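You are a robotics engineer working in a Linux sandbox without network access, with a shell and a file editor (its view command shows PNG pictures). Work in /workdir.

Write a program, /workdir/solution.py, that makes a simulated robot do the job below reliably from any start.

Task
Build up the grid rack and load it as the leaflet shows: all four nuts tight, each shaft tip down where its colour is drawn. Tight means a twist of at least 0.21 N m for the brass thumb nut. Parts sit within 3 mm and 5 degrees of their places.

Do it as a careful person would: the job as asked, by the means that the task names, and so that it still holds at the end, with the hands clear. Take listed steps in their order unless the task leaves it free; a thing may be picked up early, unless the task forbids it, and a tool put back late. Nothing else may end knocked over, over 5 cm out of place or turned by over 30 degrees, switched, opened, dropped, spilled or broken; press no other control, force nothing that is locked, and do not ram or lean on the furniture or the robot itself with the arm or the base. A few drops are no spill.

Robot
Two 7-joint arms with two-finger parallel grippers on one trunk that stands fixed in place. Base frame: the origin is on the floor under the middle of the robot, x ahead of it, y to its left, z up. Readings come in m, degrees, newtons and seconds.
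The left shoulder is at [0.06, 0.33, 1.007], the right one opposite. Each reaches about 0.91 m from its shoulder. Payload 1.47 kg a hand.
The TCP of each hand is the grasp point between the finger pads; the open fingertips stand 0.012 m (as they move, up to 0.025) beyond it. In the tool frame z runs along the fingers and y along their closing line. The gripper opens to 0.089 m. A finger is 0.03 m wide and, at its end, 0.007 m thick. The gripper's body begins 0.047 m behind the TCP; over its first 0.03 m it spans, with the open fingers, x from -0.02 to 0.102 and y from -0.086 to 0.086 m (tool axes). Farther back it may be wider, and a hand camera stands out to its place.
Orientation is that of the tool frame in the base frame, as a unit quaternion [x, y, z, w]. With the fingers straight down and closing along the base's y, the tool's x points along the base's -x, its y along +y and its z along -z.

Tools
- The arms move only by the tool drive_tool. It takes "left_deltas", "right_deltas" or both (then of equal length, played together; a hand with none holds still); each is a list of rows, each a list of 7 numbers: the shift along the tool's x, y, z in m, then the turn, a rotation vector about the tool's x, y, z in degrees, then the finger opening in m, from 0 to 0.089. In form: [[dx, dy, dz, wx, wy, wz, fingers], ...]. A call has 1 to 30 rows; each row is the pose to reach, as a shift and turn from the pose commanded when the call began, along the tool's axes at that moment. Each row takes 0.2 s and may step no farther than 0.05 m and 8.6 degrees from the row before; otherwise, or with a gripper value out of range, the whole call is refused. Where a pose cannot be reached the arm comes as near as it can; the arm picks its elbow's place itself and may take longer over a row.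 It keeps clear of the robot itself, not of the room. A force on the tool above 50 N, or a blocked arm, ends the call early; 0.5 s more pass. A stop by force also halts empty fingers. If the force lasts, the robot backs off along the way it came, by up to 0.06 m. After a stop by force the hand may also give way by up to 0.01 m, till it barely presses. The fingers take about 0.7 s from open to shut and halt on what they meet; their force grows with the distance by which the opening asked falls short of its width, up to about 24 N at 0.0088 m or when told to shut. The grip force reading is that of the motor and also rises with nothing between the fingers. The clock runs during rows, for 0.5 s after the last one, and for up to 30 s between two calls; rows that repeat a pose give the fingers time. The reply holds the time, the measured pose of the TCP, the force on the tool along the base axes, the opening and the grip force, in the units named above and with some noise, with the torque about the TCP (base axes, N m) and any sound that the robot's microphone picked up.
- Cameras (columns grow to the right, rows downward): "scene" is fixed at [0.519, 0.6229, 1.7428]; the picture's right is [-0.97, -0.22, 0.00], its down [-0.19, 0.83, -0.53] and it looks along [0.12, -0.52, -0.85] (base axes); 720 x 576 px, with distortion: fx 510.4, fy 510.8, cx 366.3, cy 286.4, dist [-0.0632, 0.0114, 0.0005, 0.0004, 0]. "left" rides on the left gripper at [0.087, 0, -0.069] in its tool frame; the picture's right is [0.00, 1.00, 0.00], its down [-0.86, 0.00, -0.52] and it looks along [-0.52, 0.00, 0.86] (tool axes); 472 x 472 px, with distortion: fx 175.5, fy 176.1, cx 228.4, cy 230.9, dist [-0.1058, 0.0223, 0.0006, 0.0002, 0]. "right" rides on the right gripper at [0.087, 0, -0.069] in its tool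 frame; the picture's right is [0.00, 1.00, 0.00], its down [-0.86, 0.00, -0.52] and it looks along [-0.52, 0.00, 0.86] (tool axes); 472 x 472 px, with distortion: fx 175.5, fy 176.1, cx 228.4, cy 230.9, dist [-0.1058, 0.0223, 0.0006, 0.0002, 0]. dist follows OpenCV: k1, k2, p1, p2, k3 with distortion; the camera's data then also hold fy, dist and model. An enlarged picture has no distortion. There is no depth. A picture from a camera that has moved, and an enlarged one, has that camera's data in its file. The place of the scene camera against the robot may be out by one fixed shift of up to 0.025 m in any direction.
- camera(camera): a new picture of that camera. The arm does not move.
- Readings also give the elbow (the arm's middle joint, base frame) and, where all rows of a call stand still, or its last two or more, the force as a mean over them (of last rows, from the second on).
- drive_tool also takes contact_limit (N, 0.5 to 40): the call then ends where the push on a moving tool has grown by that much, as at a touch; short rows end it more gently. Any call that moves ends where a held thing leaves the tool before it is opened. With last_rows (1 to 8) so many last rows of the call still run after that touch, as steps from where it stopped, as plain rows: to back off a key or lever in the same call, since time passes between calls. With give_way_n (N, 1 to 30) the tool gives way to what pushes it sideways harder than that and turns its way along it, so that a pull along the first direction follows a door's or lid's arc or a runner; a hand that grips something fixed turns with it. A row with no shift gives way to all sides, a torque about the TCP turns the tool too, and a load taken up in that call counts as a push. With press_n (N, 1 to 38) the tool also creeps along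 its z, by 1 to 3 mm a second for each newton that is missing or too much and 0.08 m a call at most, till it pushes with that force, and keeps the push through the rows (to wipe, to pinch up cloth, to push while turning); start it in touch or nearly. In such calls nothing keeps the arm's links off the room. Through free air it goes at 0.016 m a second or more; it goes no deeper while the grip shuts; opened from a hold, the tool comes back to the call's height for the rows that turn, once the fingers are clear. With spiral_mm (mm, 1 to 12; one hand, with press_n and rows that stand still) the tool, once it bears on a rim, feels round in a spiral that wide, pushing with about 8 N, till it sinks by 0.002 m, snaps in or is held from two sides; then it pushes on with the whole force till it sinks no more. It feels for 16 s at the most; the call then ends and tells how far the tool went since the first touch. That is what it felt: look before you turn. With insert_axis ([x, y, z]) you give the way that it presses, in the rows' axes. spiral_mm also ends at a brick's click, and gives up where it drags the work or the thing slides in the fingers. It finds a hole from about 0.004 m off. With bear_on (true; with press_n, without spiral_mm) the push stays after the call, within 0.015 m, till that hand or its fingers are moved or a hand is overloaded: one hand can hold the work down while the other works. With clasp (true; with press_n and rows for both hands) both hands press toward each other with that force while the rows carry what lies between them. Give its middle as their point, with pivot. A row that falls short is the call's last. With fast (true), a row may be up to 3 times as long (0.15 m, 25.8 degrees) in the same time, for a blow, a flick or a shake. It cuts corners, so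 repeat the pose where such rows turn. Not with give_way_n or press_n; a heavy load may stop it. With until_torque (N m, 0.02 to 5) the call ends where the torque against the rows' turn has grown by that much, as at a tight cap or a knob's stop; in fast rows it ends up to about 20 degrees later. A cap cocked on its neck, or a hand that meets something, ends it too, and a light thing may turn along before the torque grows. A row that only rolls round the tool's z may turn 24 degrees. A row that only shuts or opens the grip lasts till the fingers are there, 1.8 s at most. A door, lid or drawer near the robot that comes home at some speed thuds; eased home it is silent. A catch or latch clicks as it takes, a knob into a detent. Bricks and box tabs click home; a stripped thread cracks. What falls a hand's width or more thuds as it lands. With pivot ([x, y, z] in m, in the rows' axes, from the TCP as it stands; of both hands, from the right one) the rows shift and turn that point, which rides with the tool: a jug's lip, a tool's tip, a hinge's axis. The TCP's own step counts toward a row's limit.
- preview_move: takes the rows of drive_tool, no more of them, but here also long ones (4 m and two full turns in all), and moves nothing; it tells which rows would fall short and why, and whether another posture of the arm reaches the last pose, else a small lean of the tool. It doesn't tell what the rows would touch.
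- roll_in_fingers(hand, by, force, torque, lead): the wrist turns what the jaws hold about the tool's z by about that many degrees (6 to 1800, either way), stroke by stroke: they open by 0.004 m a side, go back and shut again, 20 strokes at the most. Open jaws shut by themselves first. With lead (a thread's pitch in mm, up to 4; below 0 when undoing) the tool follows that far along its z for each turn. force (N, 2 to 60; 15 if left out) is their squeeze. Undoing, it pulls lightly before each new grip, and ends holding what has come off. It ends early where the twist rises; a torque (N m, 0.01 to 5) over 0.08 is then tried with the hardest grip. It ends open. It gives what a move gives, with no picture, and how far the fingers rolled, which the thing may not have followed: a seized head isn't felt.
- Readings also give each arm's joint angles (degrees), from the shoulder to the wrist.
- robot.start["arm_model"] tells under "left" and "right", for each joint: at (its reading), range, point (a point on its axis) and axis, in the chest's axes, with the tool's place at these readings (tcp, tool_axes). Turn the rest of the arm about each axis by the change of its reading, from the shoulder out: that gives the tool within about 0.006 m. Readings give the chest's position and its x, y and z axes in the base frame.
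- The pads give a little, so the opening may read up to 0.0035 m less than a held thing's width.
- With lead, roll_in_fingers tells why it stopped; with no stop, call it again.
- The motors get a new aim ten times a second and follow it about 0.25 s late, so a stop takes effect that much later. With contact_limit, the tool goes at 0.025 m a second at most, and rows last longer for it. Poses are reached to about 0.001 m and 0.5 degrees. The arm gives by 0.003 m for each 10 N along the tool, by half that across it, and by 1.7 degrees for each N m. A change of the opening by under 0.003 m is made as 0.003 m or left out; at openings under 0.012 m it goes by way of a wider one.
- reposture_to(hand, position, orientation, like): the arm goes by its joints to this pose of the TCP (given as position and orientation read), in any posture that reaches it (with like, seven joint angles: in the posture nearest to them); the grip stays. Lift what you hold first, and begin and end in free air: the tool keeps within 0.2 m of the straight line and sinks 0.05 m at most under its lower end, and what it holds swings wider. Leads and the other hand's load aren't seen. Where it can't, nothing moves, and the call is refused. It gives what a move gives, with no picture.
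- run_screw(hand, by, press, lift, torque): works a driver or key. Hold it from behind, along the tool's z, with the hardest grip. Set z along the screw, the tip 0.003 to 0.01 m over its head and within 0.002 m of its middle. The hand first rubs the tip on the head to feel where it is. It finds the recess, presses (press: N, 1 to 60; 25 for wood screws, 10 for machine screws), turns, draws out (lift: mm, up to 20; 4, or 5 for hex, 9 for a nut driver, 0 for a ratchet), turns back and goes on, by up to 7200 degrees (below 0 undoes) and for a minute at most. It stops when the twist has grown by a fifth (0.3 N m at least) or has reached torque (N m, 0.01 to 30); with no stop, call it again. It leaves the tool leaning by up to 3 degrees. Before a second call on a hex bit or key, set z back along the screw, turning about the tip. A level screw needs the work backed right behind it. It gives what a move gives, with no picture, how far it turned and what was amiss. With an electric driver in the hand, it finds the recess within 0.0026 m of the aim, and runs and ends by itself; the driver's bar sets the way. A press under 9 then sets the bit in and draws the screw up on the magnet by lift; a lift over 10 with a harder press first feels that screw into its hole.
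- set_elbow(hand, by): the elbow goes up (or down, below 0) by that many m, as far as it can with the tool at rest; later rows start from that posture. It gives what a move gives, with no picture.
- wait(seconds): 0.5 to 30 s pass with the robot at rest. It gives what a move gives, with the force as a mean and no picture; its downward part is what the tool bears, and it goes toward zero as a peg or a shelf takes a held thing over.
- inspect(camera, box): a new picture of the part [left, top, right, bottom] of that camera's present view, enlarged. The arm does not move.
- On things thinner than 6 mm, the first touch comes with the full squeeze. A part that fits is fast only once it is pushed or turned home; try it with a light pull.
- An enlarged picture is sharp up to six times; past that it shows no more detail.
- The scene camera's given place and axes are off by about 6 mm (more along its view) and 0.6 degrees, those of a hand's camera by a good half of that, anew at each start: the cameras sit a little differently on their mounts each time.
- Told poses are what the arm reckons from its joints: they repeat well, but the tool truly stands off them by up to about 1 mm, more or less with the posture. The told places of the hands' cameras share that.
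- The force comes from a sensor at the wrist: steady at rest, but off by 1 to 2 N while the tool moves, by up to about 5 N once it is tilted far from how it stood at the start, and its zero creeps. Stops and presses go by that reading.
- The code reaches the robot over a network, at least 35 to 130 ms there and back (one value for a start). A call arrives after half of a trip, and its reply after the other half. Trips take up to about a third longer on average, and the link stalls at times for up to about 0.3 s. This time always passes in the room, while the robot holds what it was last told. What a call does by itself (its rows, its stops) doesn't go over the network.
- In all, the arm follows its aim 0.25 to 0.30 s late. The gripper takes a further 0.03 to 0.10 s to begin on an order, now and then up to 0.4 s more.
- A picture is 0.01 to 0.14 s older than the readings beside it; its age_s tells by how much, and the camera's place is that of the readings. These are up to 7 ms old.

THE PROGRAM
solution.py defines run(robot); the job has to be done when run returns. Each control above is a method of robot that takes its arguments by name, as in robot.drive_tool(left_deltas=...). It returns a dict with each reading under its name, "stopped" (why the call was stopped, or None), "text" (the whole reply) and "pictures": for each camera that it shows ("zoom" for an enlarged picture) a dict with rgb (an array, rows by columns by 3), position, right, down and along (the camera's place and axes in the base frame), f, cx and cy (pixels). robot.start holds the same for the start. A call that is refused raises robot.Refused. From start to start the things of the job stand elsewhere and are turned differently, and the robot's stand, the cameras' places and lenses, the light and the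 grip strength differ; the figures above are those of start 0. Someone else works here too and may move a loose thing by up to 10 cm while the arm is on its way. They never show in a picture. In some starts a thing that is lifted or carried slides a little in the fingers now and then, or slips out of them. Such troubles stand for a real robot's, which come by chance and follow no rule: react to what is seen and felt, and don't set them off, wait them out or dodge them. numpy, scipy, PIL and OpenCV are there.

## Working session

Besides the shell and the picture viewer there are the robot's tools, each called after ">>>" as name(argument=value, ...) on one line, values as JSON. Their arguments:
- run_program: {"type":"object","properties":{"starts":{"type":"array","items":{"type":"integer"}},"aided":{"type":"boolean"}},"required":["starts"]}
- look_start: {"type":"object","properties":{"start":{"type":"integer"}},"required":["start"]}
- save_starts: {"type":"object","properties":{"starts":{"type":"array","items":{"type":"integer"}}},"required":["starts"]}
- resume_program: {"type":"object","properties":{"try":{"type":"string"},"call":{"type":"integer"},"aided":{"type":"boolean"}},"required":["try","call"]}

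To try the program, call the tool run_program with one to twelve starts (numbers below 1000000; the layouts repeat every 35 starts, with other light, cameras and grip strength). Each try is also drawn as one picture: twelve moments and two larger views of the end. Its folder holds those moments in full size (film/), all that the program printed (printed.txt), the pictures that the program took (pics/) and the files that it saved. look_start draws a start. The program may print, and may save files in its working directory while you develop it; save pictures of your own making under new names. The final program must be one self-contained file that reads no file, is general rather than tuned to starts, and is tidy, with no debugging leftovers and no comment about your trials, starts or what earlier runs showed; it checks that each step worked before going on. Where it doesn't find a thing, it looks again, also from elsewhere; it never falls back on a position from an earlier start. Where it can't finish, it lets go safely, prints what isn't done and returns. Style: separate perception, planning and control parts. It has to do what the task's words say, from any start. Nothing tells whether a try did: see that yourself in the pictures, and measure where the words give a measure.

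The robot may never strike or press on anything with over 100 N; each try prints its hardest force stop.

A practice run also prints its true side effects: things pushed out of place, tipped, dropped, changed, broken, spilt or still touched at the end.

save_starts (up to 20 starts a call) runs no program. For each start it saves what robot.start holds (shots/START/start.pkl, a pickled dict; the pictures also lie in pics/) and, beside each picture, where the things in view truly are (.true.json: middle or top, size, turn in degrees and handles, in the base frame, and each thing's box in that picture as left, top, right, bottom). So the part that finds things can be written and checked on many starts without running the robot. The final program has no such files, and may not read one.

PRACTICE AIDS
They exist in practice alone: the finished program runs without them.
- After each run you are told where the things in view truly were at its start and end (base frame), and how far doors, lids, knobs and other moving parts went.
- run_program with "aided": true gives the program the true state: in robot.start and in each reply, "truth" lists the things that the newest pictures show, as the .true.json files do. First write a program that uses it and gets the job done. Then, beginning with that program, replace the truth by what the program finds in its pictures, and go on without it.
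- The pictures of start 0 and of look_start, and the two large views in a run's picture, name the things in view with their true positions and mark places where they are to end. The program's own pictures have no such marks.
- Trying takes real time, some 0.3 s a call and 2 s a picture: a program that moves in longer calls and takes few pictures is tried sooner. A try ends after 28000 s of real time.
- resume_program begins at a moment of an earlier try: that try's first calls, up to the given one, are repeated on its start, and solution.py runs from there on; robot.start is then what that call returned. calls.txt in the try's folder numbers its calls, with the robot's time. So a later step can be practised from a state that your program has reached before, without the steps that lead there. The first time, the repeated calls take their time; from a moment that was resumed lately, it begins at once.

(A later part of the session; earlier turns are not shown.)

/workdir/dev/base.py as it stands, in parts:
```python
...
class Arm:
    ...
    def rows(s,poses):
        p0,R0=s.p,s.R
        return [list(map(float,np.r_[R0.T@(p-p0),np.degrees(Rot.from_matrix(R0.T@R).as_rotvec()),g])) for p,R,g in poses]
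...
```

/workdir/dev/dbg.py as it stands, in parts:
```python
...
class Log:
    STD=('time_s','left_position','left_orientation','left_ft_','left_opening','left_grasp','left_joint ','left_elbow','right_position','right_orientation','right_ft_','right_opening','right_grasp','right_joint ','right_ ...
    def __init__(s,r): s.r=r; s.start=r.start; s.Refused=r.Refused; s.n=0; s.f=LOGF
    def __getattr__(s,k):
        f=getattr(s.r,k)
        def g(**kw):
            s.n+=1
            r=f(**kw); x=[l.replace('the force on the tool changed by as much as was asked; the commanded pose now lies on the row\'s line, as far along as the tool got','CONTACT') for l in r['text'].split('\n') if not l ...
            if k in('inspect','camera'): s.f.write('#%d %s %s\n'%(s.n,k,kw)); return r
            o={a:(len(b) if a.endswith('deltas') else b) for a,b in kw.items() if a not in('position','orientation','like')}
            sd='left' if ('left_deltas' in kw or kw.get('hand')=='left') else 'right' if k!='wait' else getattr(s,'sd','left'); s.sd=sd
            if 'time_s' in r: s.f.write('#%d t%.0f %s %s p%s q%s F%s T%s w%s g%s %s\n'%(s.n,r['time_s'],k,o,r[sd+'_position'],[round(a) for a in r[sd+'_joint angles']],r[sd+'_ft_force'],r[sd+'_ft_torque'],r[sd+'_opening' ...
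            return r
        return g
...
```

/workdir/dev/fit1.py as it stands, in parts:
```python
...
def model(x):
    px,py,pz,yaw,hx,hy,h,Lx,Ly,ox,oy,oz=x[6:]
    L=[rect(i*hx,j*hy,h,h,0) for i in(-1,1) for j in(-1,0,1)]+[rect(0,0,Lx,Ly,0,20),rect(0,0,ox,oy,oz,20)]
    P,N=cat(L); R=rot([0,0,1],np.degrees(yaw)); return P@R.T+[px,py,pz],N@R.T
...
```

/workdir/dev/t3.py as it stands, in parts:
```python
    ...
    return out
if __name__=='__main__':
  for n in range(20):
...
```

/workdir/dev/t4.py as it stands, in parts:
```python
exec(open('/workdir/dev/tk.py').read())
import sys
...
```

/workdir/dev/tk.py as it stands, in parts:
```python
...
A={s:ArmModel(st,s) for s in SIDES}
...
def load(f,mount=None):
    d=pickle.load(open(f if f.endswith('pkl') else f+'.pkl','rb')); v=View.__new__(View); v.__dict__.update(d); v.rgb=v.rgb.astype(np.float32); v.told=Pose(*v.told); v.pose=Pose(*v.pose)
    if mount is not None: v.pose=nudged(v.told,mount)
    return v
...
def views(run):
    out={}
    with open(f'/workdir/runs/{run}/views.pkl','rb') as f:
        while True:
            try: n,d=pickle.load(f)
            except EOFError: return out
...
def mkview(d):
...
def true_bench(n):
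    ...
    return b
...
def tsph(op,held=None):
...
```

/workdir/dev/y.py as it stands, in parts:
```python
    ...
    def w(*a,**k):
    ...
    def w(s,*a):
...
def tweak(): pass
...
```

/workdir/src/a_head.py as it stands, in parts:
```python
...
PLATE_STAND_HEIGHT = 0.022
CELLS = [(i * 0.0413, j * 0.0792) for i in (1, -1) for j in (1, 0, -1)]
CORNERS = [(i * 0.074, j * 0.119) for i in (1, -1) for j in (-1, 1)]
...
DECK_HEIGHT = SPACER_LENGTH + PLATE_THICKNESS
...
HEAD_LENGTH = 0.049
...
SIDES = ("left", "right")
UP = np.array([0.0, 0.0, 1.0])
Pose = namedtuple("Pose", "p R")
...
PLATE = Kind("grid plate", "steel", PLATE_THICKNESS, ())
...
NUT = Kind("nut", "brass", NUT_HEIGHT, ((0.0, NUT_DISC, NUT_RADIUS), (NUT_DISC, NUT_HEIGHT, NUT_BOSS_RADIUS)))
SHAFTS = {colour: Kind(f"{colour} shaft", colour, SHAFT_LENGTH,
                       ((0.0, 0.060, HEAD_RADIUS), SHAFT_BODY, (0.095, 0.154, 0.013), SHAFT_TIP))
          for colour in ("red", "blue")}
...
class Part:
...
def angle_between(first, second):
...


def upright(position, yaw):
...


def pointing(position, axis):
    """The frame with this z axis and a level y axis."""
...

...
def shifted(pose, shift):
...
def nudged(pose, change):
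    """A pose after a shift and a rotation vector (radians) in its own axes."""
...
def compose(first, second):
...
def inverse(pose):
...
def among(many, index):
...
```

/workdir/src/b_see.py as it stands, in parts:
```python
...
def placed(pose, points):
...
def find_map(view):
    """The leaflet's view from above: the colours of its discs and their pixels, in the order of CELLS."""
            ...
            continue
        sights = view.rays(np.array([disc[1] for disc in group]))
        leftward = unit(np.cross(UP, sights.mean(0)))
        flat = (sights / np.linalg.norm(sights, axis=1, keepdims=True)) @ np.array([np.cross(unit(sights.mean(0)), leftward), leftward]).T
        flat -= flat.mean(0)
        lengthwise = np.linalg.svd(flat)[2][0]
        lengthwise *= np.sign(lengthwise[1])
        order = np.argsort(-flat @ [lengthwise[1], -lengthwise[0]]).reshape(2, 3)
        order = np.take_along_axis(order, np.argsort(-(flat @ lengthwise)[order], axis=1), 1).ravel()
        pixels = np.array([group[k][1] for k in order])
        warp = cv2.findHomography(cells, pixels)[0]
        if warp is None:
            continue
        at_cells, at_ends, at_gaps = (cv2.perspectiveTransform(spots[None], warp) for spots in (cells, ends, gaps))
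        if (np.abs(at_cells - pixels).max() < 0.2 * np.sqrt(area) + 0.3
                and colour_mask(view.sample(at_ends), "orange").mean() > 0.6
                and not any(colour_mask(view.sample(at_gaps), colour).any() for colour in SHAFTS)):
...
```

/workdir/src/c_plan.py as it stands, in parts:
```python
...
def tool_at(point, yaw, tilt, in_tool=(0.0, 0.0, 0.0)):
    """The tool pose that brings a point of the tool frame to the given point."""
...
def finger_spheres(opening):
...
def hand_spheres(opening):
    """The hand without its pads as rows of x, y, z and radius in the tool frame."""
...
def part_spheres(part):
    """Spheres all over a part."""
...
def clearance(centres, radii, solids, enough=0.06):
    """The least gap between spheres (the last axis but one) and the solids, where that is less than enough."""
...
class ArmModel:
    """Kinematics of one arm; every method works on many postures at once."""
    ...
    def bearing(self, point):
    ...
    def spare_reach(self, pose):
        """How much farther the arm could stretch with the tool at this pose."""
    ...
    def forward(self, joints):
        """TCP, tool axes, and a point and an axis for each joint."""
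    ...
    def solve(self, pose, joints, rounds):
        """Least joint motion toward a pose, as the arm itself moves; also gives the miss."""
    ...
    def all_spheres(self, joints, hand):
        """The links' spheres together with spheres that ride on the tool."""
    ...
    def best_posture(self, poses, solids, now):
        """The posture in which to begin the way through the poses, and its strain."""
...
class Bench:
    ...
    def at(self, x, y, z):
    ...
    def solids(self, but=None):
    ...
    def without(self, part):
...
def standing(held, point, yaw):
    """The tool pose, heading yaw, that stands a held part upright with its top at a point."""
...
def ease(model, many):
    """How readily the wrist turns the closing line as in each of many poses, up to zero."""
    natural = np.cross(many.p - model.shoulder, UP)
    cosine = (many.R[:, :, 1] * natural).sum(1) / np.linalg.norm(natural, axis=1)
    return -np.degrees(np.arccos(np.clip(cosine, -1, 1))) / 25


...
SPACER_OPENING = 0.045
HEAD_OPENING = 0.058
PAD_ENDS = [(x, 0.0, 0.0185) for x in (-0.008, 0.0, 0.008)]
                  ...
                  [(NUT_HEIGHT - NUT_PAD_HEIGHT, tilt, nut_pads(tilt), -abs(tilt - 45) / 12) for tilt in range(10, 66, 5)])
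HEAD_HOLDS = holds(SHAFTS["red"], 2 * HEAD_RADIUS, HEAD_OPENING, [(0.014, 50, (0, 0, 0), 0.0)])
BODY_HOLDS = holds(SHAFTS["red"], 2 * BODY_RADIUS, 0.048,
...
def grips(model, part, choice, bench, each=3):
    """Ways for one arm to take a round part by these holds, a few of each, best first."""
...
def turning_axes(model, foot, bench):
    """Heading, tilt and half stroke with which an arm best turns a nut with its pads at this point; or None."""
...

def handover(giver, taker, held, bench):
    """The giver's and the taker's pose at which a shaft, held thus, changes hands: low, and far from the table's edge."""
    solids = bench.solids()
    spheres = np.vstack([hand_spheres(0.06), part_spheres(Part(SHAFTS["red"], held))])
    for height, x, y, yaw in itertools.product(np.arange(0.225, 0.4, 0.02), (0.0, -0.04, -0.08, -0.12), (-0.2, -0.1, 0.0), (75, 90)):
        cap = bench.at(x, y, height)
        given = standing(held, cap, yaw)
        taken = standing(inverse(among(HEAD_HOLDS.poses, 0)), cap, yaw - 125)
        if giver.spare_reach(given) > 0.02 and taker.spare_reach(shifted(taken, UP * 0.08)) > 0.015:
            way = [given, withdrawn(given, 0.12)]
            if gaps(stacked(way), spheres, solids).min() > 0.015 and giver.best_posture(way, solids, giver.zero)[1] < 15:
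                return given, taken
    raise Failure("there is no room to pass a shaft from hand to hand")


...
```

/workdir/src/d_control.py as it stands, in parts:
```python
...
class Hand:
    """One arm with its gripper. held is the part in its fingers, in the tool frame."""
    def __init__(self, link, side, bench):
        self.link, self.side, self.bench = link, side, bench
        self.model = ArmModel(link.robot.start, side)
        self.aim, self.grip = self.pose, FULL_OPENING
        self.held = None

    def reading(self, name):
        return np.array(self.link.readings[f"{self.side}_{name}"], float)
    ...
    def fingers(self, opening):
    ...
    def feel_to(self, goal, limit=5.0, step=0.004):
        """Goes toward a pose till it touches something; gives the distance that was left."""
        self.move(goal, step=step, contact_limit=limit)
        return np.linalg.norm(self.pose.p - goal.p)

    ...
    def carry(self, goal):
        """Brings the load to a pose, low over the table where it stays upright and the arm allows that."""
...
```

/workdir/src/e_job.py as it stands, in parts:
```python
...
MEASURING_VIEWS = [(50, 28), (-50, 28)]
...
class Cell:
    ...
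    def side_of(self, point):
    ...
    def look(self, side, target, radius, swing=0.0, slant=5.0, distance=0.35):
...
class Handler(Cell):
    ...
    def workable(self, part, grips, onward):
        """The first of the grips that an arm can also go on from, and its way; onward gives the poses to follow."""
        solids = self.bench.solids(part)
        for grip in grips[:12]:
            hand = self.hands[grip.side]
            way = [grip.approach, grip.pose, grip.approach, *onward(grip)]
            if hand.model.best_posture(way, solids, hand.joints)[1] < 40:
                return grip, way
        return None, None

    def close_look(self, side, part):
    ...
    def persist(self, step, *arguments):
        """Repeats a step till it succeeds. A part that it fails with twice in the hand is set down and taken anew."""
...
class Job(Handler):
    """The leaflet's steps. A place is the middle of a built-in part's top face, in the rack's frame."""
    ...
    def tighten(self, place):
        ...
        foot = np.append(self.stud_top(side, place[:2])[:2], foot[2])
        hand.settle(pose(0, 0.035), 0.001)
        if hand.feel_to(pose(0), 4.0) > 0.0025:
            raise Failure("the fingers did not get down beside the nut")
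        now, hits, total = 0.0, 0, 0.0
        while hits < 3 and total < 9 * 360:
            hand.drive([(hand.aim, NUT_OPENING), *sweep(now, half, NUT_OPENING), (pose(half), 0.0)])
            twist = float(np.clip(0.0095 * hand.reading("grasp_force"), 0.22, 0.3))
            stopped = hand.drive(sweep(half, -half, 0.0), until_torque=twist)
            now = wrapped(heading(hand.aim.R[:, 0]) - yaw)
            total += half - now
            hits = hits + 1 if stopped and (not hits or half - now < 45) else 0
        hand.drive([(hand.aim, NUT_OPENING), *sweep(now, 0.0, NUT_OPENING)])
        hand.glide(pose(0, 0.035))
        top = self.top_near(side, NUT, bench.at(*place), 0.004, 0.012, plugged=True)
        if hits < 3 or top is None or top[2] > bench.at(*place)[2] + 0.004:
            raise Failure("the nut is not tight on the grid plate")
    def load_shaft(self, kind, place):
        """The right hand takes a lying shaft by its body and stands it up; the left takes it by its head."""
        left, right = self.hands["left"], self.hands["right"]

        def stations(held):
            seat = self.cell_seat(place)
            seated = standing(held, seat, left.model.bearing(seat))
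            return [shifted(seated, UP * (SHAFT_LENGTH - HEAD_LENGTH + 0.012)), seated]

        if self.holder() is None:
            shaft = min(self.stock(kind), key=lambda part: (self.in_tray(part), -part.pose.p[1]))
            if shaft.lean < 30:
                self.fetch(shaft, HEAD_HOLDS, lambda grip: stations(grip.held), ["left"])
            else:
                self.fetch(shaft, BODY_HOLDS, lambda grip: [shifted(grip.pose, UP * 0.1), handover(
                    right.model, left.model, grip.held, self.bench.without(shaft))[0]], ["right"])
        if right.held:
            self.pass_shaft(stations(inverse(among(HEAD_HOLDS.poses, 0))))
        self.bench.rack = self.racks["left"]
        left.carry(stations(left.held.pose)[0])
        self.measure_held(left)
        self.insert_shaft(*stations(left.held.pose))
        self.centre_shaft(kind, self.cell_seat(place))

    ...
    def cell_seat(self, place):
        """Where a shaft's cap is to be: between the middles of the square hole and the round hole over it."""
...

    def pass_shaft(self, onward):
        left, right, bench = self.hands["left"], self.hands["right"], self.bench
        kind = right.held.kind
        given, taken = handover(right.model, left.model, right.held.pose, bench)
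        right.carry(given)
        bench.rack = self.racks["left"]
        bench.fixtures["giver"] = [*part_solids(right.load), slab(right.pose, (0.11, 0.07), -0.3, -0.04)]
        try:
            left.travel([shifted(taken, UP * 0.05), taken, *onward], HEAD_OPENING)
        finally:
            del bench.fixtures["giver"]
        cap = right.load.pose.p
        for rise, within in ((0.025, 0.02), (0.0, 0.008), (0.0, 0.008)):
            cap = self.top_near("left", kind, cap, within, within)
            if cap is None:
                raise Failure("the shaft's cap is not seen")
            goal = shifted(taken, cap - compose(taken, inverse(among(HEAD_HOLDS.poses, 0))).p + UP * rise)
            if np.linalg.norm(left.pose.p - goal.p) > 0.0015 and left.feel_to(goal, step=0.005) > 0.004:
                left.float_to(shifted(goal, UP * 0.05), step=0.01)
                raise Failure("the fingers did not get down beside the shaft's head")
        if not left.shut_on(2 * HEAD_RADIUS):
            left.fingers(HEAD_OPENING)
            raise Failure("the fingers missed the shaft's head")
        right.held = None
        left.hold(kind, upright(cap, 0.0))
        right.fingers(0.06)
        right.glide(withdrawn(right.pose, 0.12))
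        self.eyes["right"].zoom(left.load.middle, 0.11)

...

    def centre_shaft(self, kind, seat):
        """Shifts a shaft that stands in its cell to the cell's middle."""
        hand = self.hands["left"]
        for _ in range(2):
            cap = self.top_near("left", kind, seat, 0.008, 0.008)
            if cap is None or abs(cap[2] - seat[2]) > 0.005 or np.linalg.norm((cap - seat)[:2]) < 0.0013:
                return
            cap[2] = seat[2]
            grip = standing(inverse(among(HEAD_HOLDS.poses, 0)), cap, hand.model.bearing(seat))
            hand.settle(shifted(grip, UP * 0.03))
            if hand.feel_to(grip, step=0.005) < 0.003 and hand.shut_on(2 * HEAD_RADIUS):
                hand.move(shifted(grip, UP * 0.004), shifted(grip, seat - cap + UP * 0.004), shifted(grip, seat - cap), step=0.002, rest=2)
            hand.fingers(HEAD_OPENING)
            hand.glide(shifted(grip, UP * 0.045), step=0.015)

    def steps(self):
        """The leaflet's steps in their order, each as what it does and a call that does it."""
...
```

```bash
cd /workdir; python3 - <<'E'
s=open('src/c_plan.py').read()
s=s.replace('''    """How readily the wrist turns the closing line as in each of many poses, up to zero."""
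    natural = np.cross(many.p - model.shoulder, UP)
    cosine = (many.R[:, :, 1] * natural).sum(1) / np.linalg.norm(natural, axis=1)
    return -np.degrees(np.arccos(np.clip(cosine, -1, 1))) / 25
''','''    """How readily the arm swings to each of many poses and turns the closing line there, up to zero."""
    natural = np.cross(many.p - model.shoulder, UP)
    natural /= np.linalg.norm(natural, axis=1, keepdims=True)
    turn = np.arccos(np.clip((many.R[:, :, 1] * natural).sum(1), -1, 1))
    return -np.degrees(turn + np.abs(np.arcsin(natural[:, 0]))) / 25
''')
open('src/c_plan.py','w').write(s)
s=open('src/e_job.py').read()
s=s.replace('''        solids = self.bench.solids(part)
        for grip in grips[:12]:
            hand = self.hands[grip.side]
            way = [grip.approach, grip.pose, grip.approach, *onward(grip)]
            if hand.model.best_posture(way, solids, hand.joints)[1] < 40:
                return grip, way
        return None, None
''','''        solids, best, least = self.bench.solids(part), (None, None), 50.0
        for rank, grip in enumerate(grips[:30]):
            hand = self.hands[grip.side]
            way = [grip.approach, grip.pose, grip.approach, *onward(grip)]
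            strain = rank + hand.model.best_posture(way, solids, hand.joints)[1]
            if strain < least:
                best, least = (grip, way), strain
            if least < rank + 8:
                break
        return best
''').replace('"""The first of the grips that an arm can also go on from,','"""One of the first grips that an arm can easily go on from,')
open('src/e_job.py','w').write(s)
s=open('src/d_control.py').read()
s=s.replace('''        self.held = None

    def reading''','''        self.held, self.taken_at = None, None

    def reading''')
open('src/d_control.py','w').write(s)
E
cat > dev/mock.py <<'E'
# kinematic stand-in for the robot: checks planning on true layouts
exec(open('/workdir/dev/tk.py').read())
exec(''.join(open(f).read() for f in sorted(glob.glob('/workdir/src/[d-f]_*.py'))))
import sys
class Mock:
    class Refused(Exception): pass
    def __init__(s,n):
        s.start=pickle.load(open(f'/workdir/shots/{n%20}/start.pkl','rb')); s.m={k:ArmModel(s.start,k) for k in SIDES}
        s.q={k:np.array(s.start[k+'_joint angles'],float) for k in SIDES}; s.w={k:.089 for k in SIDES}; s.t=0; s.worst=[]; s.rep=0; s.width=.028
    def pose(s,k): t,R,_,_=s.m[k].forward(s.q[k][None]); return Pose(t[0],R[0])
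    def reply(s,stopped=None):
        r={'stopped':stopped}
        for k in SIDES: p=s.pose(k); r.update({k+'_position':p.p,k+'_orientation':Rotation.from_matrix(p.R).as_quat(),k+'_joint angles':s.q[k],k+'_opening':s.w[k],k+'_grasp_force':25})
        return r
    def check(s,k,Q,tag):
        h=J.hands[k]; sol=J.bench.solids(); sol=[x for x in sol if not any(x is y for y in J.bench.fixtures.get('unseen',[]))]
        sp=np.vstack([hand_spheres(s.w[k])]+([finger_spheres(s.w[k])] if tag!='feel' else []))
        c,r=s.m[k].all_spheres(np.array(Q),sp); g=clearance(c,r,sol)
        o=SIDES[1-SIDES.index(k)]; c2,r2=s.m[o].all_spheres(s.q[o][None],np.vstack([hand_spheres(s.w[o]),finger_spheres(s.w[o])]))
        g2=(np.linalg.norm(c[:,:,None]-c2[0],axis=3)-r[:,None]-r2).min()
        if g.min()<min(.004,g[0]-.001,g[-1]-.001) or g.min()<0 or g2<.004: print('   CLOSE',STEP[0],k,tag,'gap %.0f (%.0f..%.0f) other %.0f'%(g.min()*1e3,g[0]*1e3,g[-1]*1e3,g2*1e3),s.pose(k).p.round(3))
        if np.abs(np.array(Q)[:,[2,4]]).max()>125 and STEP[0] not in s.worst: s.worst.append(STEP[0])
    def drive_tool(s,left_deltas=None,right_deltas=None,**o):
        k='left' if left_deltas else 'right'; rows=left_deltas or right_deltas; p0=s.pose(k); Q=[s.q[k]]; last=np.zeros(6); assert len(rows)<=30
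        for r in rows:
            assert np.linalg.norm(r[:3]-last[:3])<.05 and angle_between(*Rotation.from_rotvec([r[3:6],last[3:]],degrees=True).as_matrix())<8.6,(r,last)
            s.t+=max(.2,np.linalg.norm(r[:3]-last[:3])/.025 if 'contact_limit' in o else 0); last=np.array(r[:6])
            q,miss=s.m[k].solve(nudged(p0,np.array([*r[:3],*np.radians(r[3:6])])),s.q[k][None],8); s.q[k]=q[0]; Q.append(q[0])
        s.w[k]=rows[-1][6] or (s.width if s.w[k]>.03 or J.hands[k].held else s.w[k]); s.t+=.6
        s.check(k,Q,'feel' if o else 'move')
        if 'until_torque' in o: 
            return s.reply('torque')
        return s.reply()
    def reposture_to(s,hand,position,orientation,like):
        s.check(hand,np.linspace(s.q[hand],like,20),'swing'); s.q[hand]=np.array(like); s.t+=5; s.rep+=1; return s.reply()
class V:
    def zoom(s,*a): return None
    def view(s): return None
STEP=['']
def refit(v,p): return p
def find_top(v,k,g,*a): return g.copy()
def locate(v,o,g,*a): return g.copy()
def fit_plate(v,g): return g[0]
def main(n,tweak=None):
    global J
    R=Mock(n); J=Job(R); J.link.readings.update(R.reply()); J.eyes={k:V() for k in J.eyes}
    for h in J.hands.values(): h.aim=h.pose
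    J.bench.__dict__.update(true_bench(n).__dict__); J.colours='blue blue red red blue red'.split(); J.racks={k:J.bench.rack for k in SIDES}
    def seek(kind,near):
        if not J.bench.lost: return False
        p=J.bench.lost[-1]; J.look(J.side_of(near),near,.1)
        for sw,sl in MEASURING_VIEWS: J.look(J.side_of(near),np.append(near[:2],.78),.1,sw,sl)
        q=shifted(p.pose,DRAG.pop()) if DRAG else shifted(p.pose,UP*.004)
        print('   found',kind.name,(q.p-J.bench.rack.p).round(3),'lean',round(p.lean)); J.bench.loose.insert(0,Part(kind,pointing(q.p,q.R[:,2]))); return True
    J.seek=seek; DRAG=[]
    global nut_drags
    nd=ND
    def nut_drags(*a):
        d=nd(*a); DRAG.extend([x.shift for x in d[:1]]); print('   drag',[(x.side,x.shift.round(3)) for x in d[:1]]); return d
    so=Hand.shut_on
    def shut(h,w): R.width=w; h.fingers(0.0); R.w[h.side]=w; J.link.readings.update(R.reply()); return True
    Hand.shut_on=shut
    if tweak: tweak(J)
    t0=time.time(); print('start',n,J.bench.rack.p); sides=''
    pk=J.pick
    def pick(p,g,w):
        nonlocal sides; sides+=g.side[0]; return pk(p,g,w)
    J.pick=pick
    for k,(name,step,args) in enumerate(J.steps()):
        STEP[0]='%d%s'%(k,name.split()[-1])
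        if 'tighten' in name:
            pl=args[0]; sd='left' if pl[1]>0 else 'right'
            if turning_axes(J.hands[sd].model,J.bench.at(*pl[:2],DECK_HEIGHT+.003),J.bench) is None: print('   no turning axes',pl)
            continue
        def st(*a):
            try: return step(*a)
            except Failure as e: print('   !',STEP[0],e); raise
        try: J.persist(st,*args)
        except Failure as e: print('   GAVE UP'); break
    print('   done t=%.0f repostures %d flipped %s picks %s cpu %.0f'%(R.t,R.rep,R.worst,sides,time.time()-t0))
ND=nut_drags
if __name__=='__main__':
    for n in map(int,sys.argv[1:]): main(n)
E
ls shots | tr '\n' ' '; python3 dev/mock.py 0 2>&1 | tail -30
```

```text
0 1 10 11 12 13 14 15 16 17 18 19 2 3 4 5 6 7 8 9 start 0 [0.72 0.08 0.78]
   CLOSE 14shaft left move gap -2 (-2..-2) other 320 [0.761 0.159 0.921]
   CLOSE 14shaft left move gap -2 (-2..33) other 320 [0.761 0.159 0.966]
   CLOSE 15shaft left feel gap -3 (60..-3) other 252 [0.761 0.08  0.921]
   CLOSE 15shaft left move gap -5 (-5..-5) other 246 [0.761 0.08  0.921]
   CLOSE 15shaft left move gap -5 (-5..26) other 246 [0.761 0.08  0.966]
   CLOSE 16shaft left move gap -0 (60..-0) other 14 [ 0.72  -0.12   1.041]
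   CLOSE 16shaft left feel gap -5 (60..-5) other 171 [0.761 0.001 0.921]
   CLOSE 16shaft left move gap -5 (-5..-5) other 165 [0.761 0.001 0.921]
   CLOSE 16shaft left move gap -5 (-5..28) other 165 [0.761 0.001 0.966]
   CLOSE 18shaft left feel gap -4 (60..-4) other 249 [0.679 0.08  0.921]
   CLOSE 18shaft left move gap -5 (-5..-5) other 243 [0.679 0.08  0.921]
   CLOSE 18shaft left move gap -5 (-5..27) other 243 [0.678 0.08  0.966]
   CLOSE 19shaft left move gap -0 (60..-0) other 14 [ 0.72  -0.12   1.041]
   CLOSE 19shaft left feel gap -6 (60..-6) other 168 [0.679 0.001 0.921]
   CLOSE 19shaft left move gap -5 (-5..-5) other 163 [0.679 0.001 0.921]
   CLOSE 19shaft left move gap -5 (-5..28) other 163 [0.679 0.001 0.966]
   done t=704 repostures 18 flipped [] picks lllllrlrlrrrrrr cpu 18
```

```bash
cd /workdir; cat > /tmp/a.py <<'E'
exec(open('/workdir/dev/tk.py').read())
for n in (0,1,9):
  b=true_bench(n); b.loose=[]; m=A['left']
  b.built=[Part(PLATE,upright(b.at(0,0,DECK_HEIGHT),0))]+[Part(NUT,upright(b.at(*c,DECK_HEIGHT+.015),0)) for c in CORNERS]
  for cell in CELLS:
    seat=b.at(*cell,DECK_HEIGHT+HEAD_LENGTH); out=[]
    for tilt,depth in((50,.014),(45,.014),(40,.014),(45,.012)):
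      for sw in (0,1):
        p=tool_at(seat-UP*depth,m.bearing(seat)*(1-sw),tilt)
        for op in (.056,):
            S=tsph(op); g=clearance(placed(p,S)[:,None],S[:,3:],b.solids()); k=g.argmin()
            out.append('%4.0f(%2d) r%3.0f'%(g[k]*1e3,k,m.spare_reach(shifted(p,UP*.175))*1e3))
    print(n,cell[0]>0,' '.join(out))
    b.built.append(Part(SHAFTS['red'],upright(seat,0)))
print(tsph(.056)[[12,14,32,33,38,39]])
E
python3 /tmp/a.py
```

```text
0 True    4( 0) r128    7( 4) r123    4( 4) r111    6( 4) r106    4( 4) r 93    7( 4) r 88    5( 0) r110    8( 4) r105
0 True   -3(33) r107    8(33) r 96   -0(33) r 90    8(33) r 80    2(33) r 72    9(33) r 63    2(33) r 90   10(33) r 79
0 True   -3(33) r 78    7(16) r 61   -0(33) r 62    6(16) r 46    2(33) r 44    7(16) r 29    2(33) r 62    8(16) r 45
0 False   11( 0) r201   11( 0) r194   10( 0) r184   10( 0) r177   10( 0) r164   10( 0) r158   12( 0) r183   12( 0) r176
0 False   -3(33) r178    8(33) r164   -0(33) r161    8(33) r147    2(33) r142    9(33) r130    2(33) r160   10(33) r147
0 False   -3(33) r147    8(33) r125   -0(33) r130    8(33) r109    2(33) r112    9(33) r 92    2(33) r130   10(33) r108
1 True    2( 0) r 56    7( 4) r 45    3( 0) r 40    6( 4) r 30    3( 4) r 22    7( 4) r 13    3( 0) r 39    8( 4) r 29
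1 True   -3(33) r 27    8(33) r 10   -0(33) r 12    8(33) r -5    2(33) r -6    9(33) r-21    2(33) r 11   10(33) r -5
1 True   -3(33) r -7    7(16) r-31   -0(33) r-23    6(16) r-46    2(33) r-40    7(16) r-61    2(33) r-23    8(16) r-46
1 False   11( 0) r128   11( 0) r114   10( 0) r112   10( 0) r 98   10( 0) r 93   10( 0) r 81   12( 0) r111   12( 0) r 98
1 False   -3(33) r 97    8(33) r 76   -0(33) r 81    8(33) r 61    2(33) r 63    9(33) r 44    2(33) r 80   10(33) r 60
1 False   -3(33) r 60    8(33) r 30   -0(33) r 44    8(33) r 16    2(33) r 26    9(33) r  0    2(33) r 43   10(33) r 15
9 True    4( 0) r 82    7( 4) r 78    4( 4) r 66    6( 4) r 62    4( 4) r 48    7( 4) r 44    6( 0) r 66    8( 4) r 61
9 True   -2(33) r 62    8(33) r 53    0(33) r 46    8(33) r 37    2(33) r 29    9(33) r 20    2(33) r 46   10(33) r 37
9 True   -3(33) r 35    7(16) r 20   -0(33) r 20    6(16) r  5    2(33) r  2    7(16) r-11    2(33) r 19    8(16) r  4
9 False   11( 0) r157   11( 0) r151   10( 0) r140   10( 0) r135   10( 0) r122   10( 0) r116   12( 0) r139   12( 0) r134
9 False   -3(33) r135    8(33) r123   -0(33) r119    8(33) r107    2(33) r100    9(33) r 90    2(33) r118   10(33) r106
9 False   -3(33) r106    8(33) r 87   -0(33) r 90    8(33) r 71    2(33) r 71    9(33) r 55    2(33) r 89   10(33) r 70
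[[-0.0115  0.0315  0.0181  0.004 ]
 [-0.0115  0.0315 -0.0024  0.004 ]
 [ 0.     -0.039  -0.0254  0.013 ]
 [ 0.     -0.051  -0.0394  0.014 ]
 [ 0.      0.039  -0.0254  0.013 ]
 [ 0.      0.051  -0.0394  0.014 ]]
```

```bash
cd /workdir; python3 - <<'E'
s=open('src/c_plan.py').read()
s=s.replace('''HEAD_OPENING, [(0.014, 50, (0, 0, 0), 0.0)])''','''HEAD_OPENING, [(0.014, tilt, (0, 0, 0), -tilt / 5) for tilt in (50, 55, 60)])''')
s=s.replace('HEAD_OPENING = 0.058','HEAD_OPENING = 0.056')
s=s.replace('''def handover(giver, taker, held, bench):
    """The giver's and the taker's pose at which a shaft, held thus, changes hands: low, and far from the table's edge."""
    solids = bench.solids()
    spheres = np.vstack([hand_spheres(0.06), part_spheres(Part(SHAFTS["red"], held))])''','''def head_hold(model, seat):
    """A shaft's frame in the tool's, for the steepest hold on its head with which the arm gets it over a seat."""
    options = [inverse(among(HEAD_HOLDS.poses, k)) for k in range(len(HEAD_HOLDS.merits))]
    return next((held for held in options
                 if model.spare_reach(standing(held, seat + UP * 0.16, model.bearing(seat))) > 0.02), options[-1])


def handover(giver, taker, held, wanted, bench):
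    """The giver's and the taker's pose at which a shaft changes hands: low, and far from the table's edge.

    held and wanted are the shaft's frame in the giver's and in the taker's tool frame."""
    solids = bench.solids()
    spheres = np.vstack([hand_spheres(0.06), part_spheres(Part(SHAFTS["red"], held))])''')
s=s.replace('''        given = standing(held, cap, yaw)
        taken = standing(inverse(among(HEAD_HOLDS.poses, 0)), cap, yaw - 125)
''','''        given, taken = standing(held, cap, yaw), standing(wanted, cap, yaw - 125)
''')
open('src/c_plan.py','w').write(s)
s=open('src/a_head.py').read()
s=s.replace('CELLS = [(i * 0.0413, j * 0.0792) for i in (1, -1) for j in (1, 0, -1)]','CELLS = [(i * 0.0413, j * 0.0792) for i in (1, -1) for j in (-1, 0, 1)]')
open('src/a_head.py','w').write(s)
s=open('src/b_see.py').read()
s=s.replace('np.argsort(-(flat @ lengthwise)[order], axis=1)','np.argsort((flat @ lengthwise)[order], axis=1)')
open('src/b_see.py','w').write(s)
s=open('src/e_job.py').read()
s=s.replace('''        left, right = self.hands["left"], self.hands["right"]

        def stations(held):
            seat = self.cell_seat(place)
            seated''','''        left, right = self.hands["left"], self.hands["right"]
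        self.bench.rack = self.racks["left"]
        seat = self.cell_seat(place)
        wanted = head_hold(left.model, seat)

        def stations(held):
            seated''')
s=s.replace('right.model, left.model, grip.held, self.bench.without(shaft))[0]]','right.model, left.model, grip.held, wanted, self.bench.without(shaft))[0]]')
s=s.replace('self.pass_shaft(stations(inverse(among(HEAD_HOLDS.poses, 0))))','self.pass_shaft(wanted, stations(wanted))')
s=s.replace('''        self.bench.rack = self.racks["left"]
        left.carry(''','''        left.carry(''')
s=s.replace('self.centre_shaft(kind, self.cell_seat(place))','self.centre_shaft(kind, seat, wanted)')
s=s.replace('def pass_shaft(self, onward):','def pass_shaft(self, wanted, onward):').replace('right.held.pose, bench)','right.held.pose, wanted, bench)')
s=s.replace('compose(taken, inverse(among(HEAD_HOLDS.poses, 0))).p','compose(taken, wanted).p')
s=s.replace('def centre_shaft(self, kind, seat):','def centre_shaft(self, kind, seat, wanted):').replace('standing(inverse(among(HEAD_HOLDS.poses, 0)), cap, hand','standing(wanted, cap, hand')
open('src/e_job.py','w').write(s)
s=open('dev/mock.py').read()
s=s.replace("sol=[x for x in sol if not any(x is y for y in J.bench.fixtures.get('unseen',[]))]","sol=[x for x in sol if not any(x is y for y in J.bench.fixtures.get('giver',[]))]")
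s=s.replace("J.colours='blue blue red red blue red'","J.colours='red blue blue red blue red'")
open('dev/mock.py','w').write(s)
E
python3 - <<'E'
exec(open('/workdir/dev/tk.py').read())
V=views('022_start0')
for n,d in V.items():
    if n>60: break
    f=find_map(mkview(d))
    if f: print(n,f[0],f[1].round().tolist())
E
(python3 dev/mock.py 0 1 2 3 4 5 6 7 8 9 > /tmp/m1.txt 2>&1 &  python3 dev/mock.py 10 11 12 13 14 15 16 17 18 19 > /tmp/m2.txt 2>&1; wait); cat /tmp/m1.txt /tmp/m2.txt | cut -c1-130
```

```text
1 ['red', 'blue', 'blue', 'red', 'blue', 'red'] [[259.0, 155.0], [255.0, 160.0], [252.0, 166.0], [265.0, 161.0], [261.0, 167.0], [257.0, 173.0]]
25 ['red', 'blue', 'blue', 'red', 'blue', 'red'] [[191.0, 216.0], [163.0, 207.0], [136.0, 197.0], [176.0, 242.0], [149.0, 232.0], [123.0, 223.0]]
26 ['red', 'blue', 'blue', 'red', 'blue', 'red'] [[333.0, 244.0], [262.0, 219.0], [192.0, 195.0], [293.0, 309.0], [226.0, 285.0], [159.0, 261.0]]
start 0 [0.72 0.08 0.78]
   CLOSE 16shaft left move gap -1 (-1..-1) other 321 [0.761 0.159 0.921]
   CLOSE 16shaft left move gap -1 (-1..22) other 321 [0.761 0.159 0.966]
   done t=704 repostures 18 flipped [] picks lllllrlrlrrrrrr cpu 16
start 1 [ 0.77 -0.02  0.78]
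   CLOSE 16shaft left move gap -1 (-1..-1) other 344 [0.811 0.059 0.921]
   CLOSE 16shaft left move gap -1 (-1..23) other 344 [0.811 0.059 0.966]
   done t=692 repostures 15 flipped ['2spacer', '8nut'] picks rllllrlrrrrrrrr cpu 17
start 2 [0.72 0.08 0.78]
   CLOSE 16shaft left move gap -1 (-1..-1) other 321 [0.761 0.159 0.921]
   CLOSE 16shaft left move gap -1 (-1..22) other 321 [0.761 0.159 0.966]
   done t=697 repostures 18 flipped [] picks lllllrlllrrrrrr cpu 20
start 3 [0.72 0.08 0.78]
   CLOSE 16shaft left move gap -1 (-1..-1) other 321 [0.761 0.159 0.921]
   CLOSE 16shaft left move gap -1 (-1..22) other 321 [0.761 0.159 0.966]
   done t=708 repostures 19 flipped ['8nut'] picks lllllllrlrrrrrr cpu 15
start 4 [0.72 0.08 0.78]
   drag [('left', array([0.02, 0.  , 0.  ]))]
   found nut [ 0.13   0.022 -0.025] lean 3
   found nut [-0.145 -0.032 -0.025] lean 0
   CLOSE 16shaft left move gap -1 (-1..-1) other 321 [0.761 0.159 0.921]
   CLOSE 16shaft left move gap -1 (-1..22) other 321 [0.761 0.159 0.966]
   done t=775 repostures 22 flipped [] picks llllllllrlrrrrrr cpu 21
start 5 [0.72 0.03 0.78]
   CLOSE 16shaft left move gap -1 (-1..-1) other 323 [0.761 0.109 0.921]
   CLOSE 16shaft left move gap -1 (-1..23) other 323 [0.761 0.109 0.966]
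   done t=687 repostures 16 flipped ['1spacer', '6nut', '8nut'] picks lllllrlllrrrrrr cpu 14
start 6 [0.72 0.08 0.78]
   CLOSE 16shaft left move gap -1 (-1..-1) other 321 [0.761 0.159 0.921]
   CLOSE 16shaft left move gap -1 (-1..22) other 321 [0.761 0.159 0.966]
   done t=698 repostures 17 flipped ['6nut'] picks lllllrllrrrrrrr cpu 17
start 7 [0.72 0.03 0.78]
   CLOSE 16shaft left move gap -1 (-1..-1) other 323 [0.761 0.109 0.921]
   CLOSE 16shaft left move gap -1 (-1..23) other 323 [0.761 0.109 0.966]
   done t=688 repostures 16 flipped ['1spacer', '6nut'] picks lllllrlllrrrrrr cpu 16
start 8 [ 0.72 -0.02  0.78]
   ! 8nut the left hand did not get where it was sent (out of reach)
   ! 8nut the left hand did not get where it was sent (out of reach)
   found nut [-0.145  0.128 -0.025] lean 0
   CLOSE 16shaft left move gap -0 (-0..-0) other 334 [0.761 0.059 0.921]
   CLOSE 16shaft left move gap -0 (-0..23) other 334 [0.761 0.059 0.966]
   done t=756 repostures 17 flipped ['1spacer', '2spacer', '8nut'] picks lllllrllrrrrrrrr cpu 15
start 9 [0.77 0.08 0.78]
   CLOSE 16shaft left move gap -1 (-1..-1) other 320 [0.811 0.159 0.921]
   CLOSE 16shaft left move gap -1 (-1..22) other 320 [0.811 0.159 0.966]
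   done t=658 repostures 12 flipped ['1spacer', '2spacer'] picks lllllllllrrrrrr cpu 13
start 10 [0.72 0.03 0.78]
   ! 6nut the right hand did not get where it was sent (out of reach)
   ! 6nut the right hand did not get where it was sent (out of reach)
   found nut [-0.145 -0.096 -0.025] lean 0
   CLOSE 16shaft left move gap -1 (-1..-1) other 323 [0.761 0.109 0.921]
   CLOSE 16shaft left move gap -1 (-1..22) other 323 [0.761 0.109 0.966]
   done t=748 repostures 17 flipped ['1spacer', '6nut'] picks lllllrrlllrrrrrr cpu 20
start 11 [0.72 0.08 0.78]
   CLOSE 16shaft left move gap -1 (-1..-1) other 321 [0.761 0.159 0.921]
   CLOSE 16shaft left move gap -1 (-1..22) other 321 [0.761 0.159 0.966]
   done t=702 repostures 17 flipped ['8nut', '12nut'] picks lllllrlrlrrrrrr cpu 18
start 12 [0.72 0.08 0.78]
   drag [('left', array([0.038, 0.014, 0.   ]))]
   found nut [ 0.185  0.133 -0.026] lean 0
   CLOSE 16shaft left move gap -1 (-1..-1) other 321 [0.761 0.159 0.921]
   CLOSE 16shaft left move gap -1 (-1..22) other 321 [0.761 0.159 0.966]
   done t=726 repostures 17 flipped [] picks lllllllllrrrrrr cpu 27
start 13 [0.72 0.03 0.78]
   ! 6nut the right hand did not get where it was sent (out of reach)
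   ! 6nut the right hand did not get where it was sent (out of reach)
   found nut [-0.145 -0.096 -0.025] lean 0
   CLOSE 16shaft left move gap -1 (-1..-1) other 323 [0.761 0.109 0.921]
   CLOSE 16shaft left move gap -1 (-1..23) other 323 [0.761 0.109 0.966]
   done t=752 repostures 18 flipped ['1spacer', '6nut', '8nut'] picks lllllrrlllrrrrrr cpu 16
start 14 [0.72 0.08 0.78]
   CLOSE 16shaft left move gap -1 (-1..-1) other 321 [0.761 0.159 0.921]
   CLOSE 16shaft left move gap -1 (-1..22) other 321 [0.761 0.159 0.966]
   done t=709 repostures 17 flipped [] picks lllllrlrlrrrrrr cpu 13
start 15 [0.72 0.13 0.78]
   CLOSE 16shaft left move gap -0 (-0..-0) other 319 [0.761 0.209 0.921]
   CLOSE 16shaft left move gap -0 (-0..22) other 319 [0.761 0.209 0.966]
   done t=711 repostures 19 flipped ['12nut', '14shaft'] picks lllllrlllrrrrrr cpu 15
start 16 [0.72 0.13 0.78]
   CLOSE 16shaft left move gap -0 (-0..-0) other 319 [0.761 0.209 0.921]
   CLOSE 16shaft left move gap -0 (-0..22) other 319 [0.761 0.209 0.966]
   done t=697 repostures 19 flipped [] picks lllllllllrrrrrr cpu 14
start 17 [0.72 0.08 0.78]
   CLOSE 16shaft left move gap -1 (-1..-1) other 321 [0.761 0.159 0.921]
   CLOSE 16shaft left move gap -1 (-1..22) other 321 [0.761 0.159 0.966]
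   done t=704 repostures 18 flipped ['6nut'] picks lllllrlrlrrrrrr cpu 15
start 18 [0.72 0.03 0.78]
   drag [('left', array([0.012, 0.069, 0.   ]))]
   CLOSE 0rack left feel gap -3 (6..3) other 551 [0.849 0.215 0.775]
   found nut [ 0.122  0.169 -0.025] lean 3
   CLOSE 16shaft left move gap -1 (-1..-1) other 323 [0.761 0.109 0.921]
   CLOSE 16shaft left move gap -1 (-1..23) other 323 [0.761 0.109 0.966]
   done t=712 repostures 14 flipped ['1spacer'] picks lllllrlllrrrrrr cpu 17
start 19 [0.72 0.08 0.78]
   found nut [-0.145  0.128 -0.025] lean 0
   CLOSE 16shaft left move gap -1 (-1..-1) other 321 [0.761 0.159 0.921]
   CLOSE 16shaft left move gap -1 (-1..22) other 321 [0.761 0.159 0.966]
   done t=734 repostures 19 flipped ['10nut', '12nut'] picks llllllrlllrrrrrr cpu 15
```

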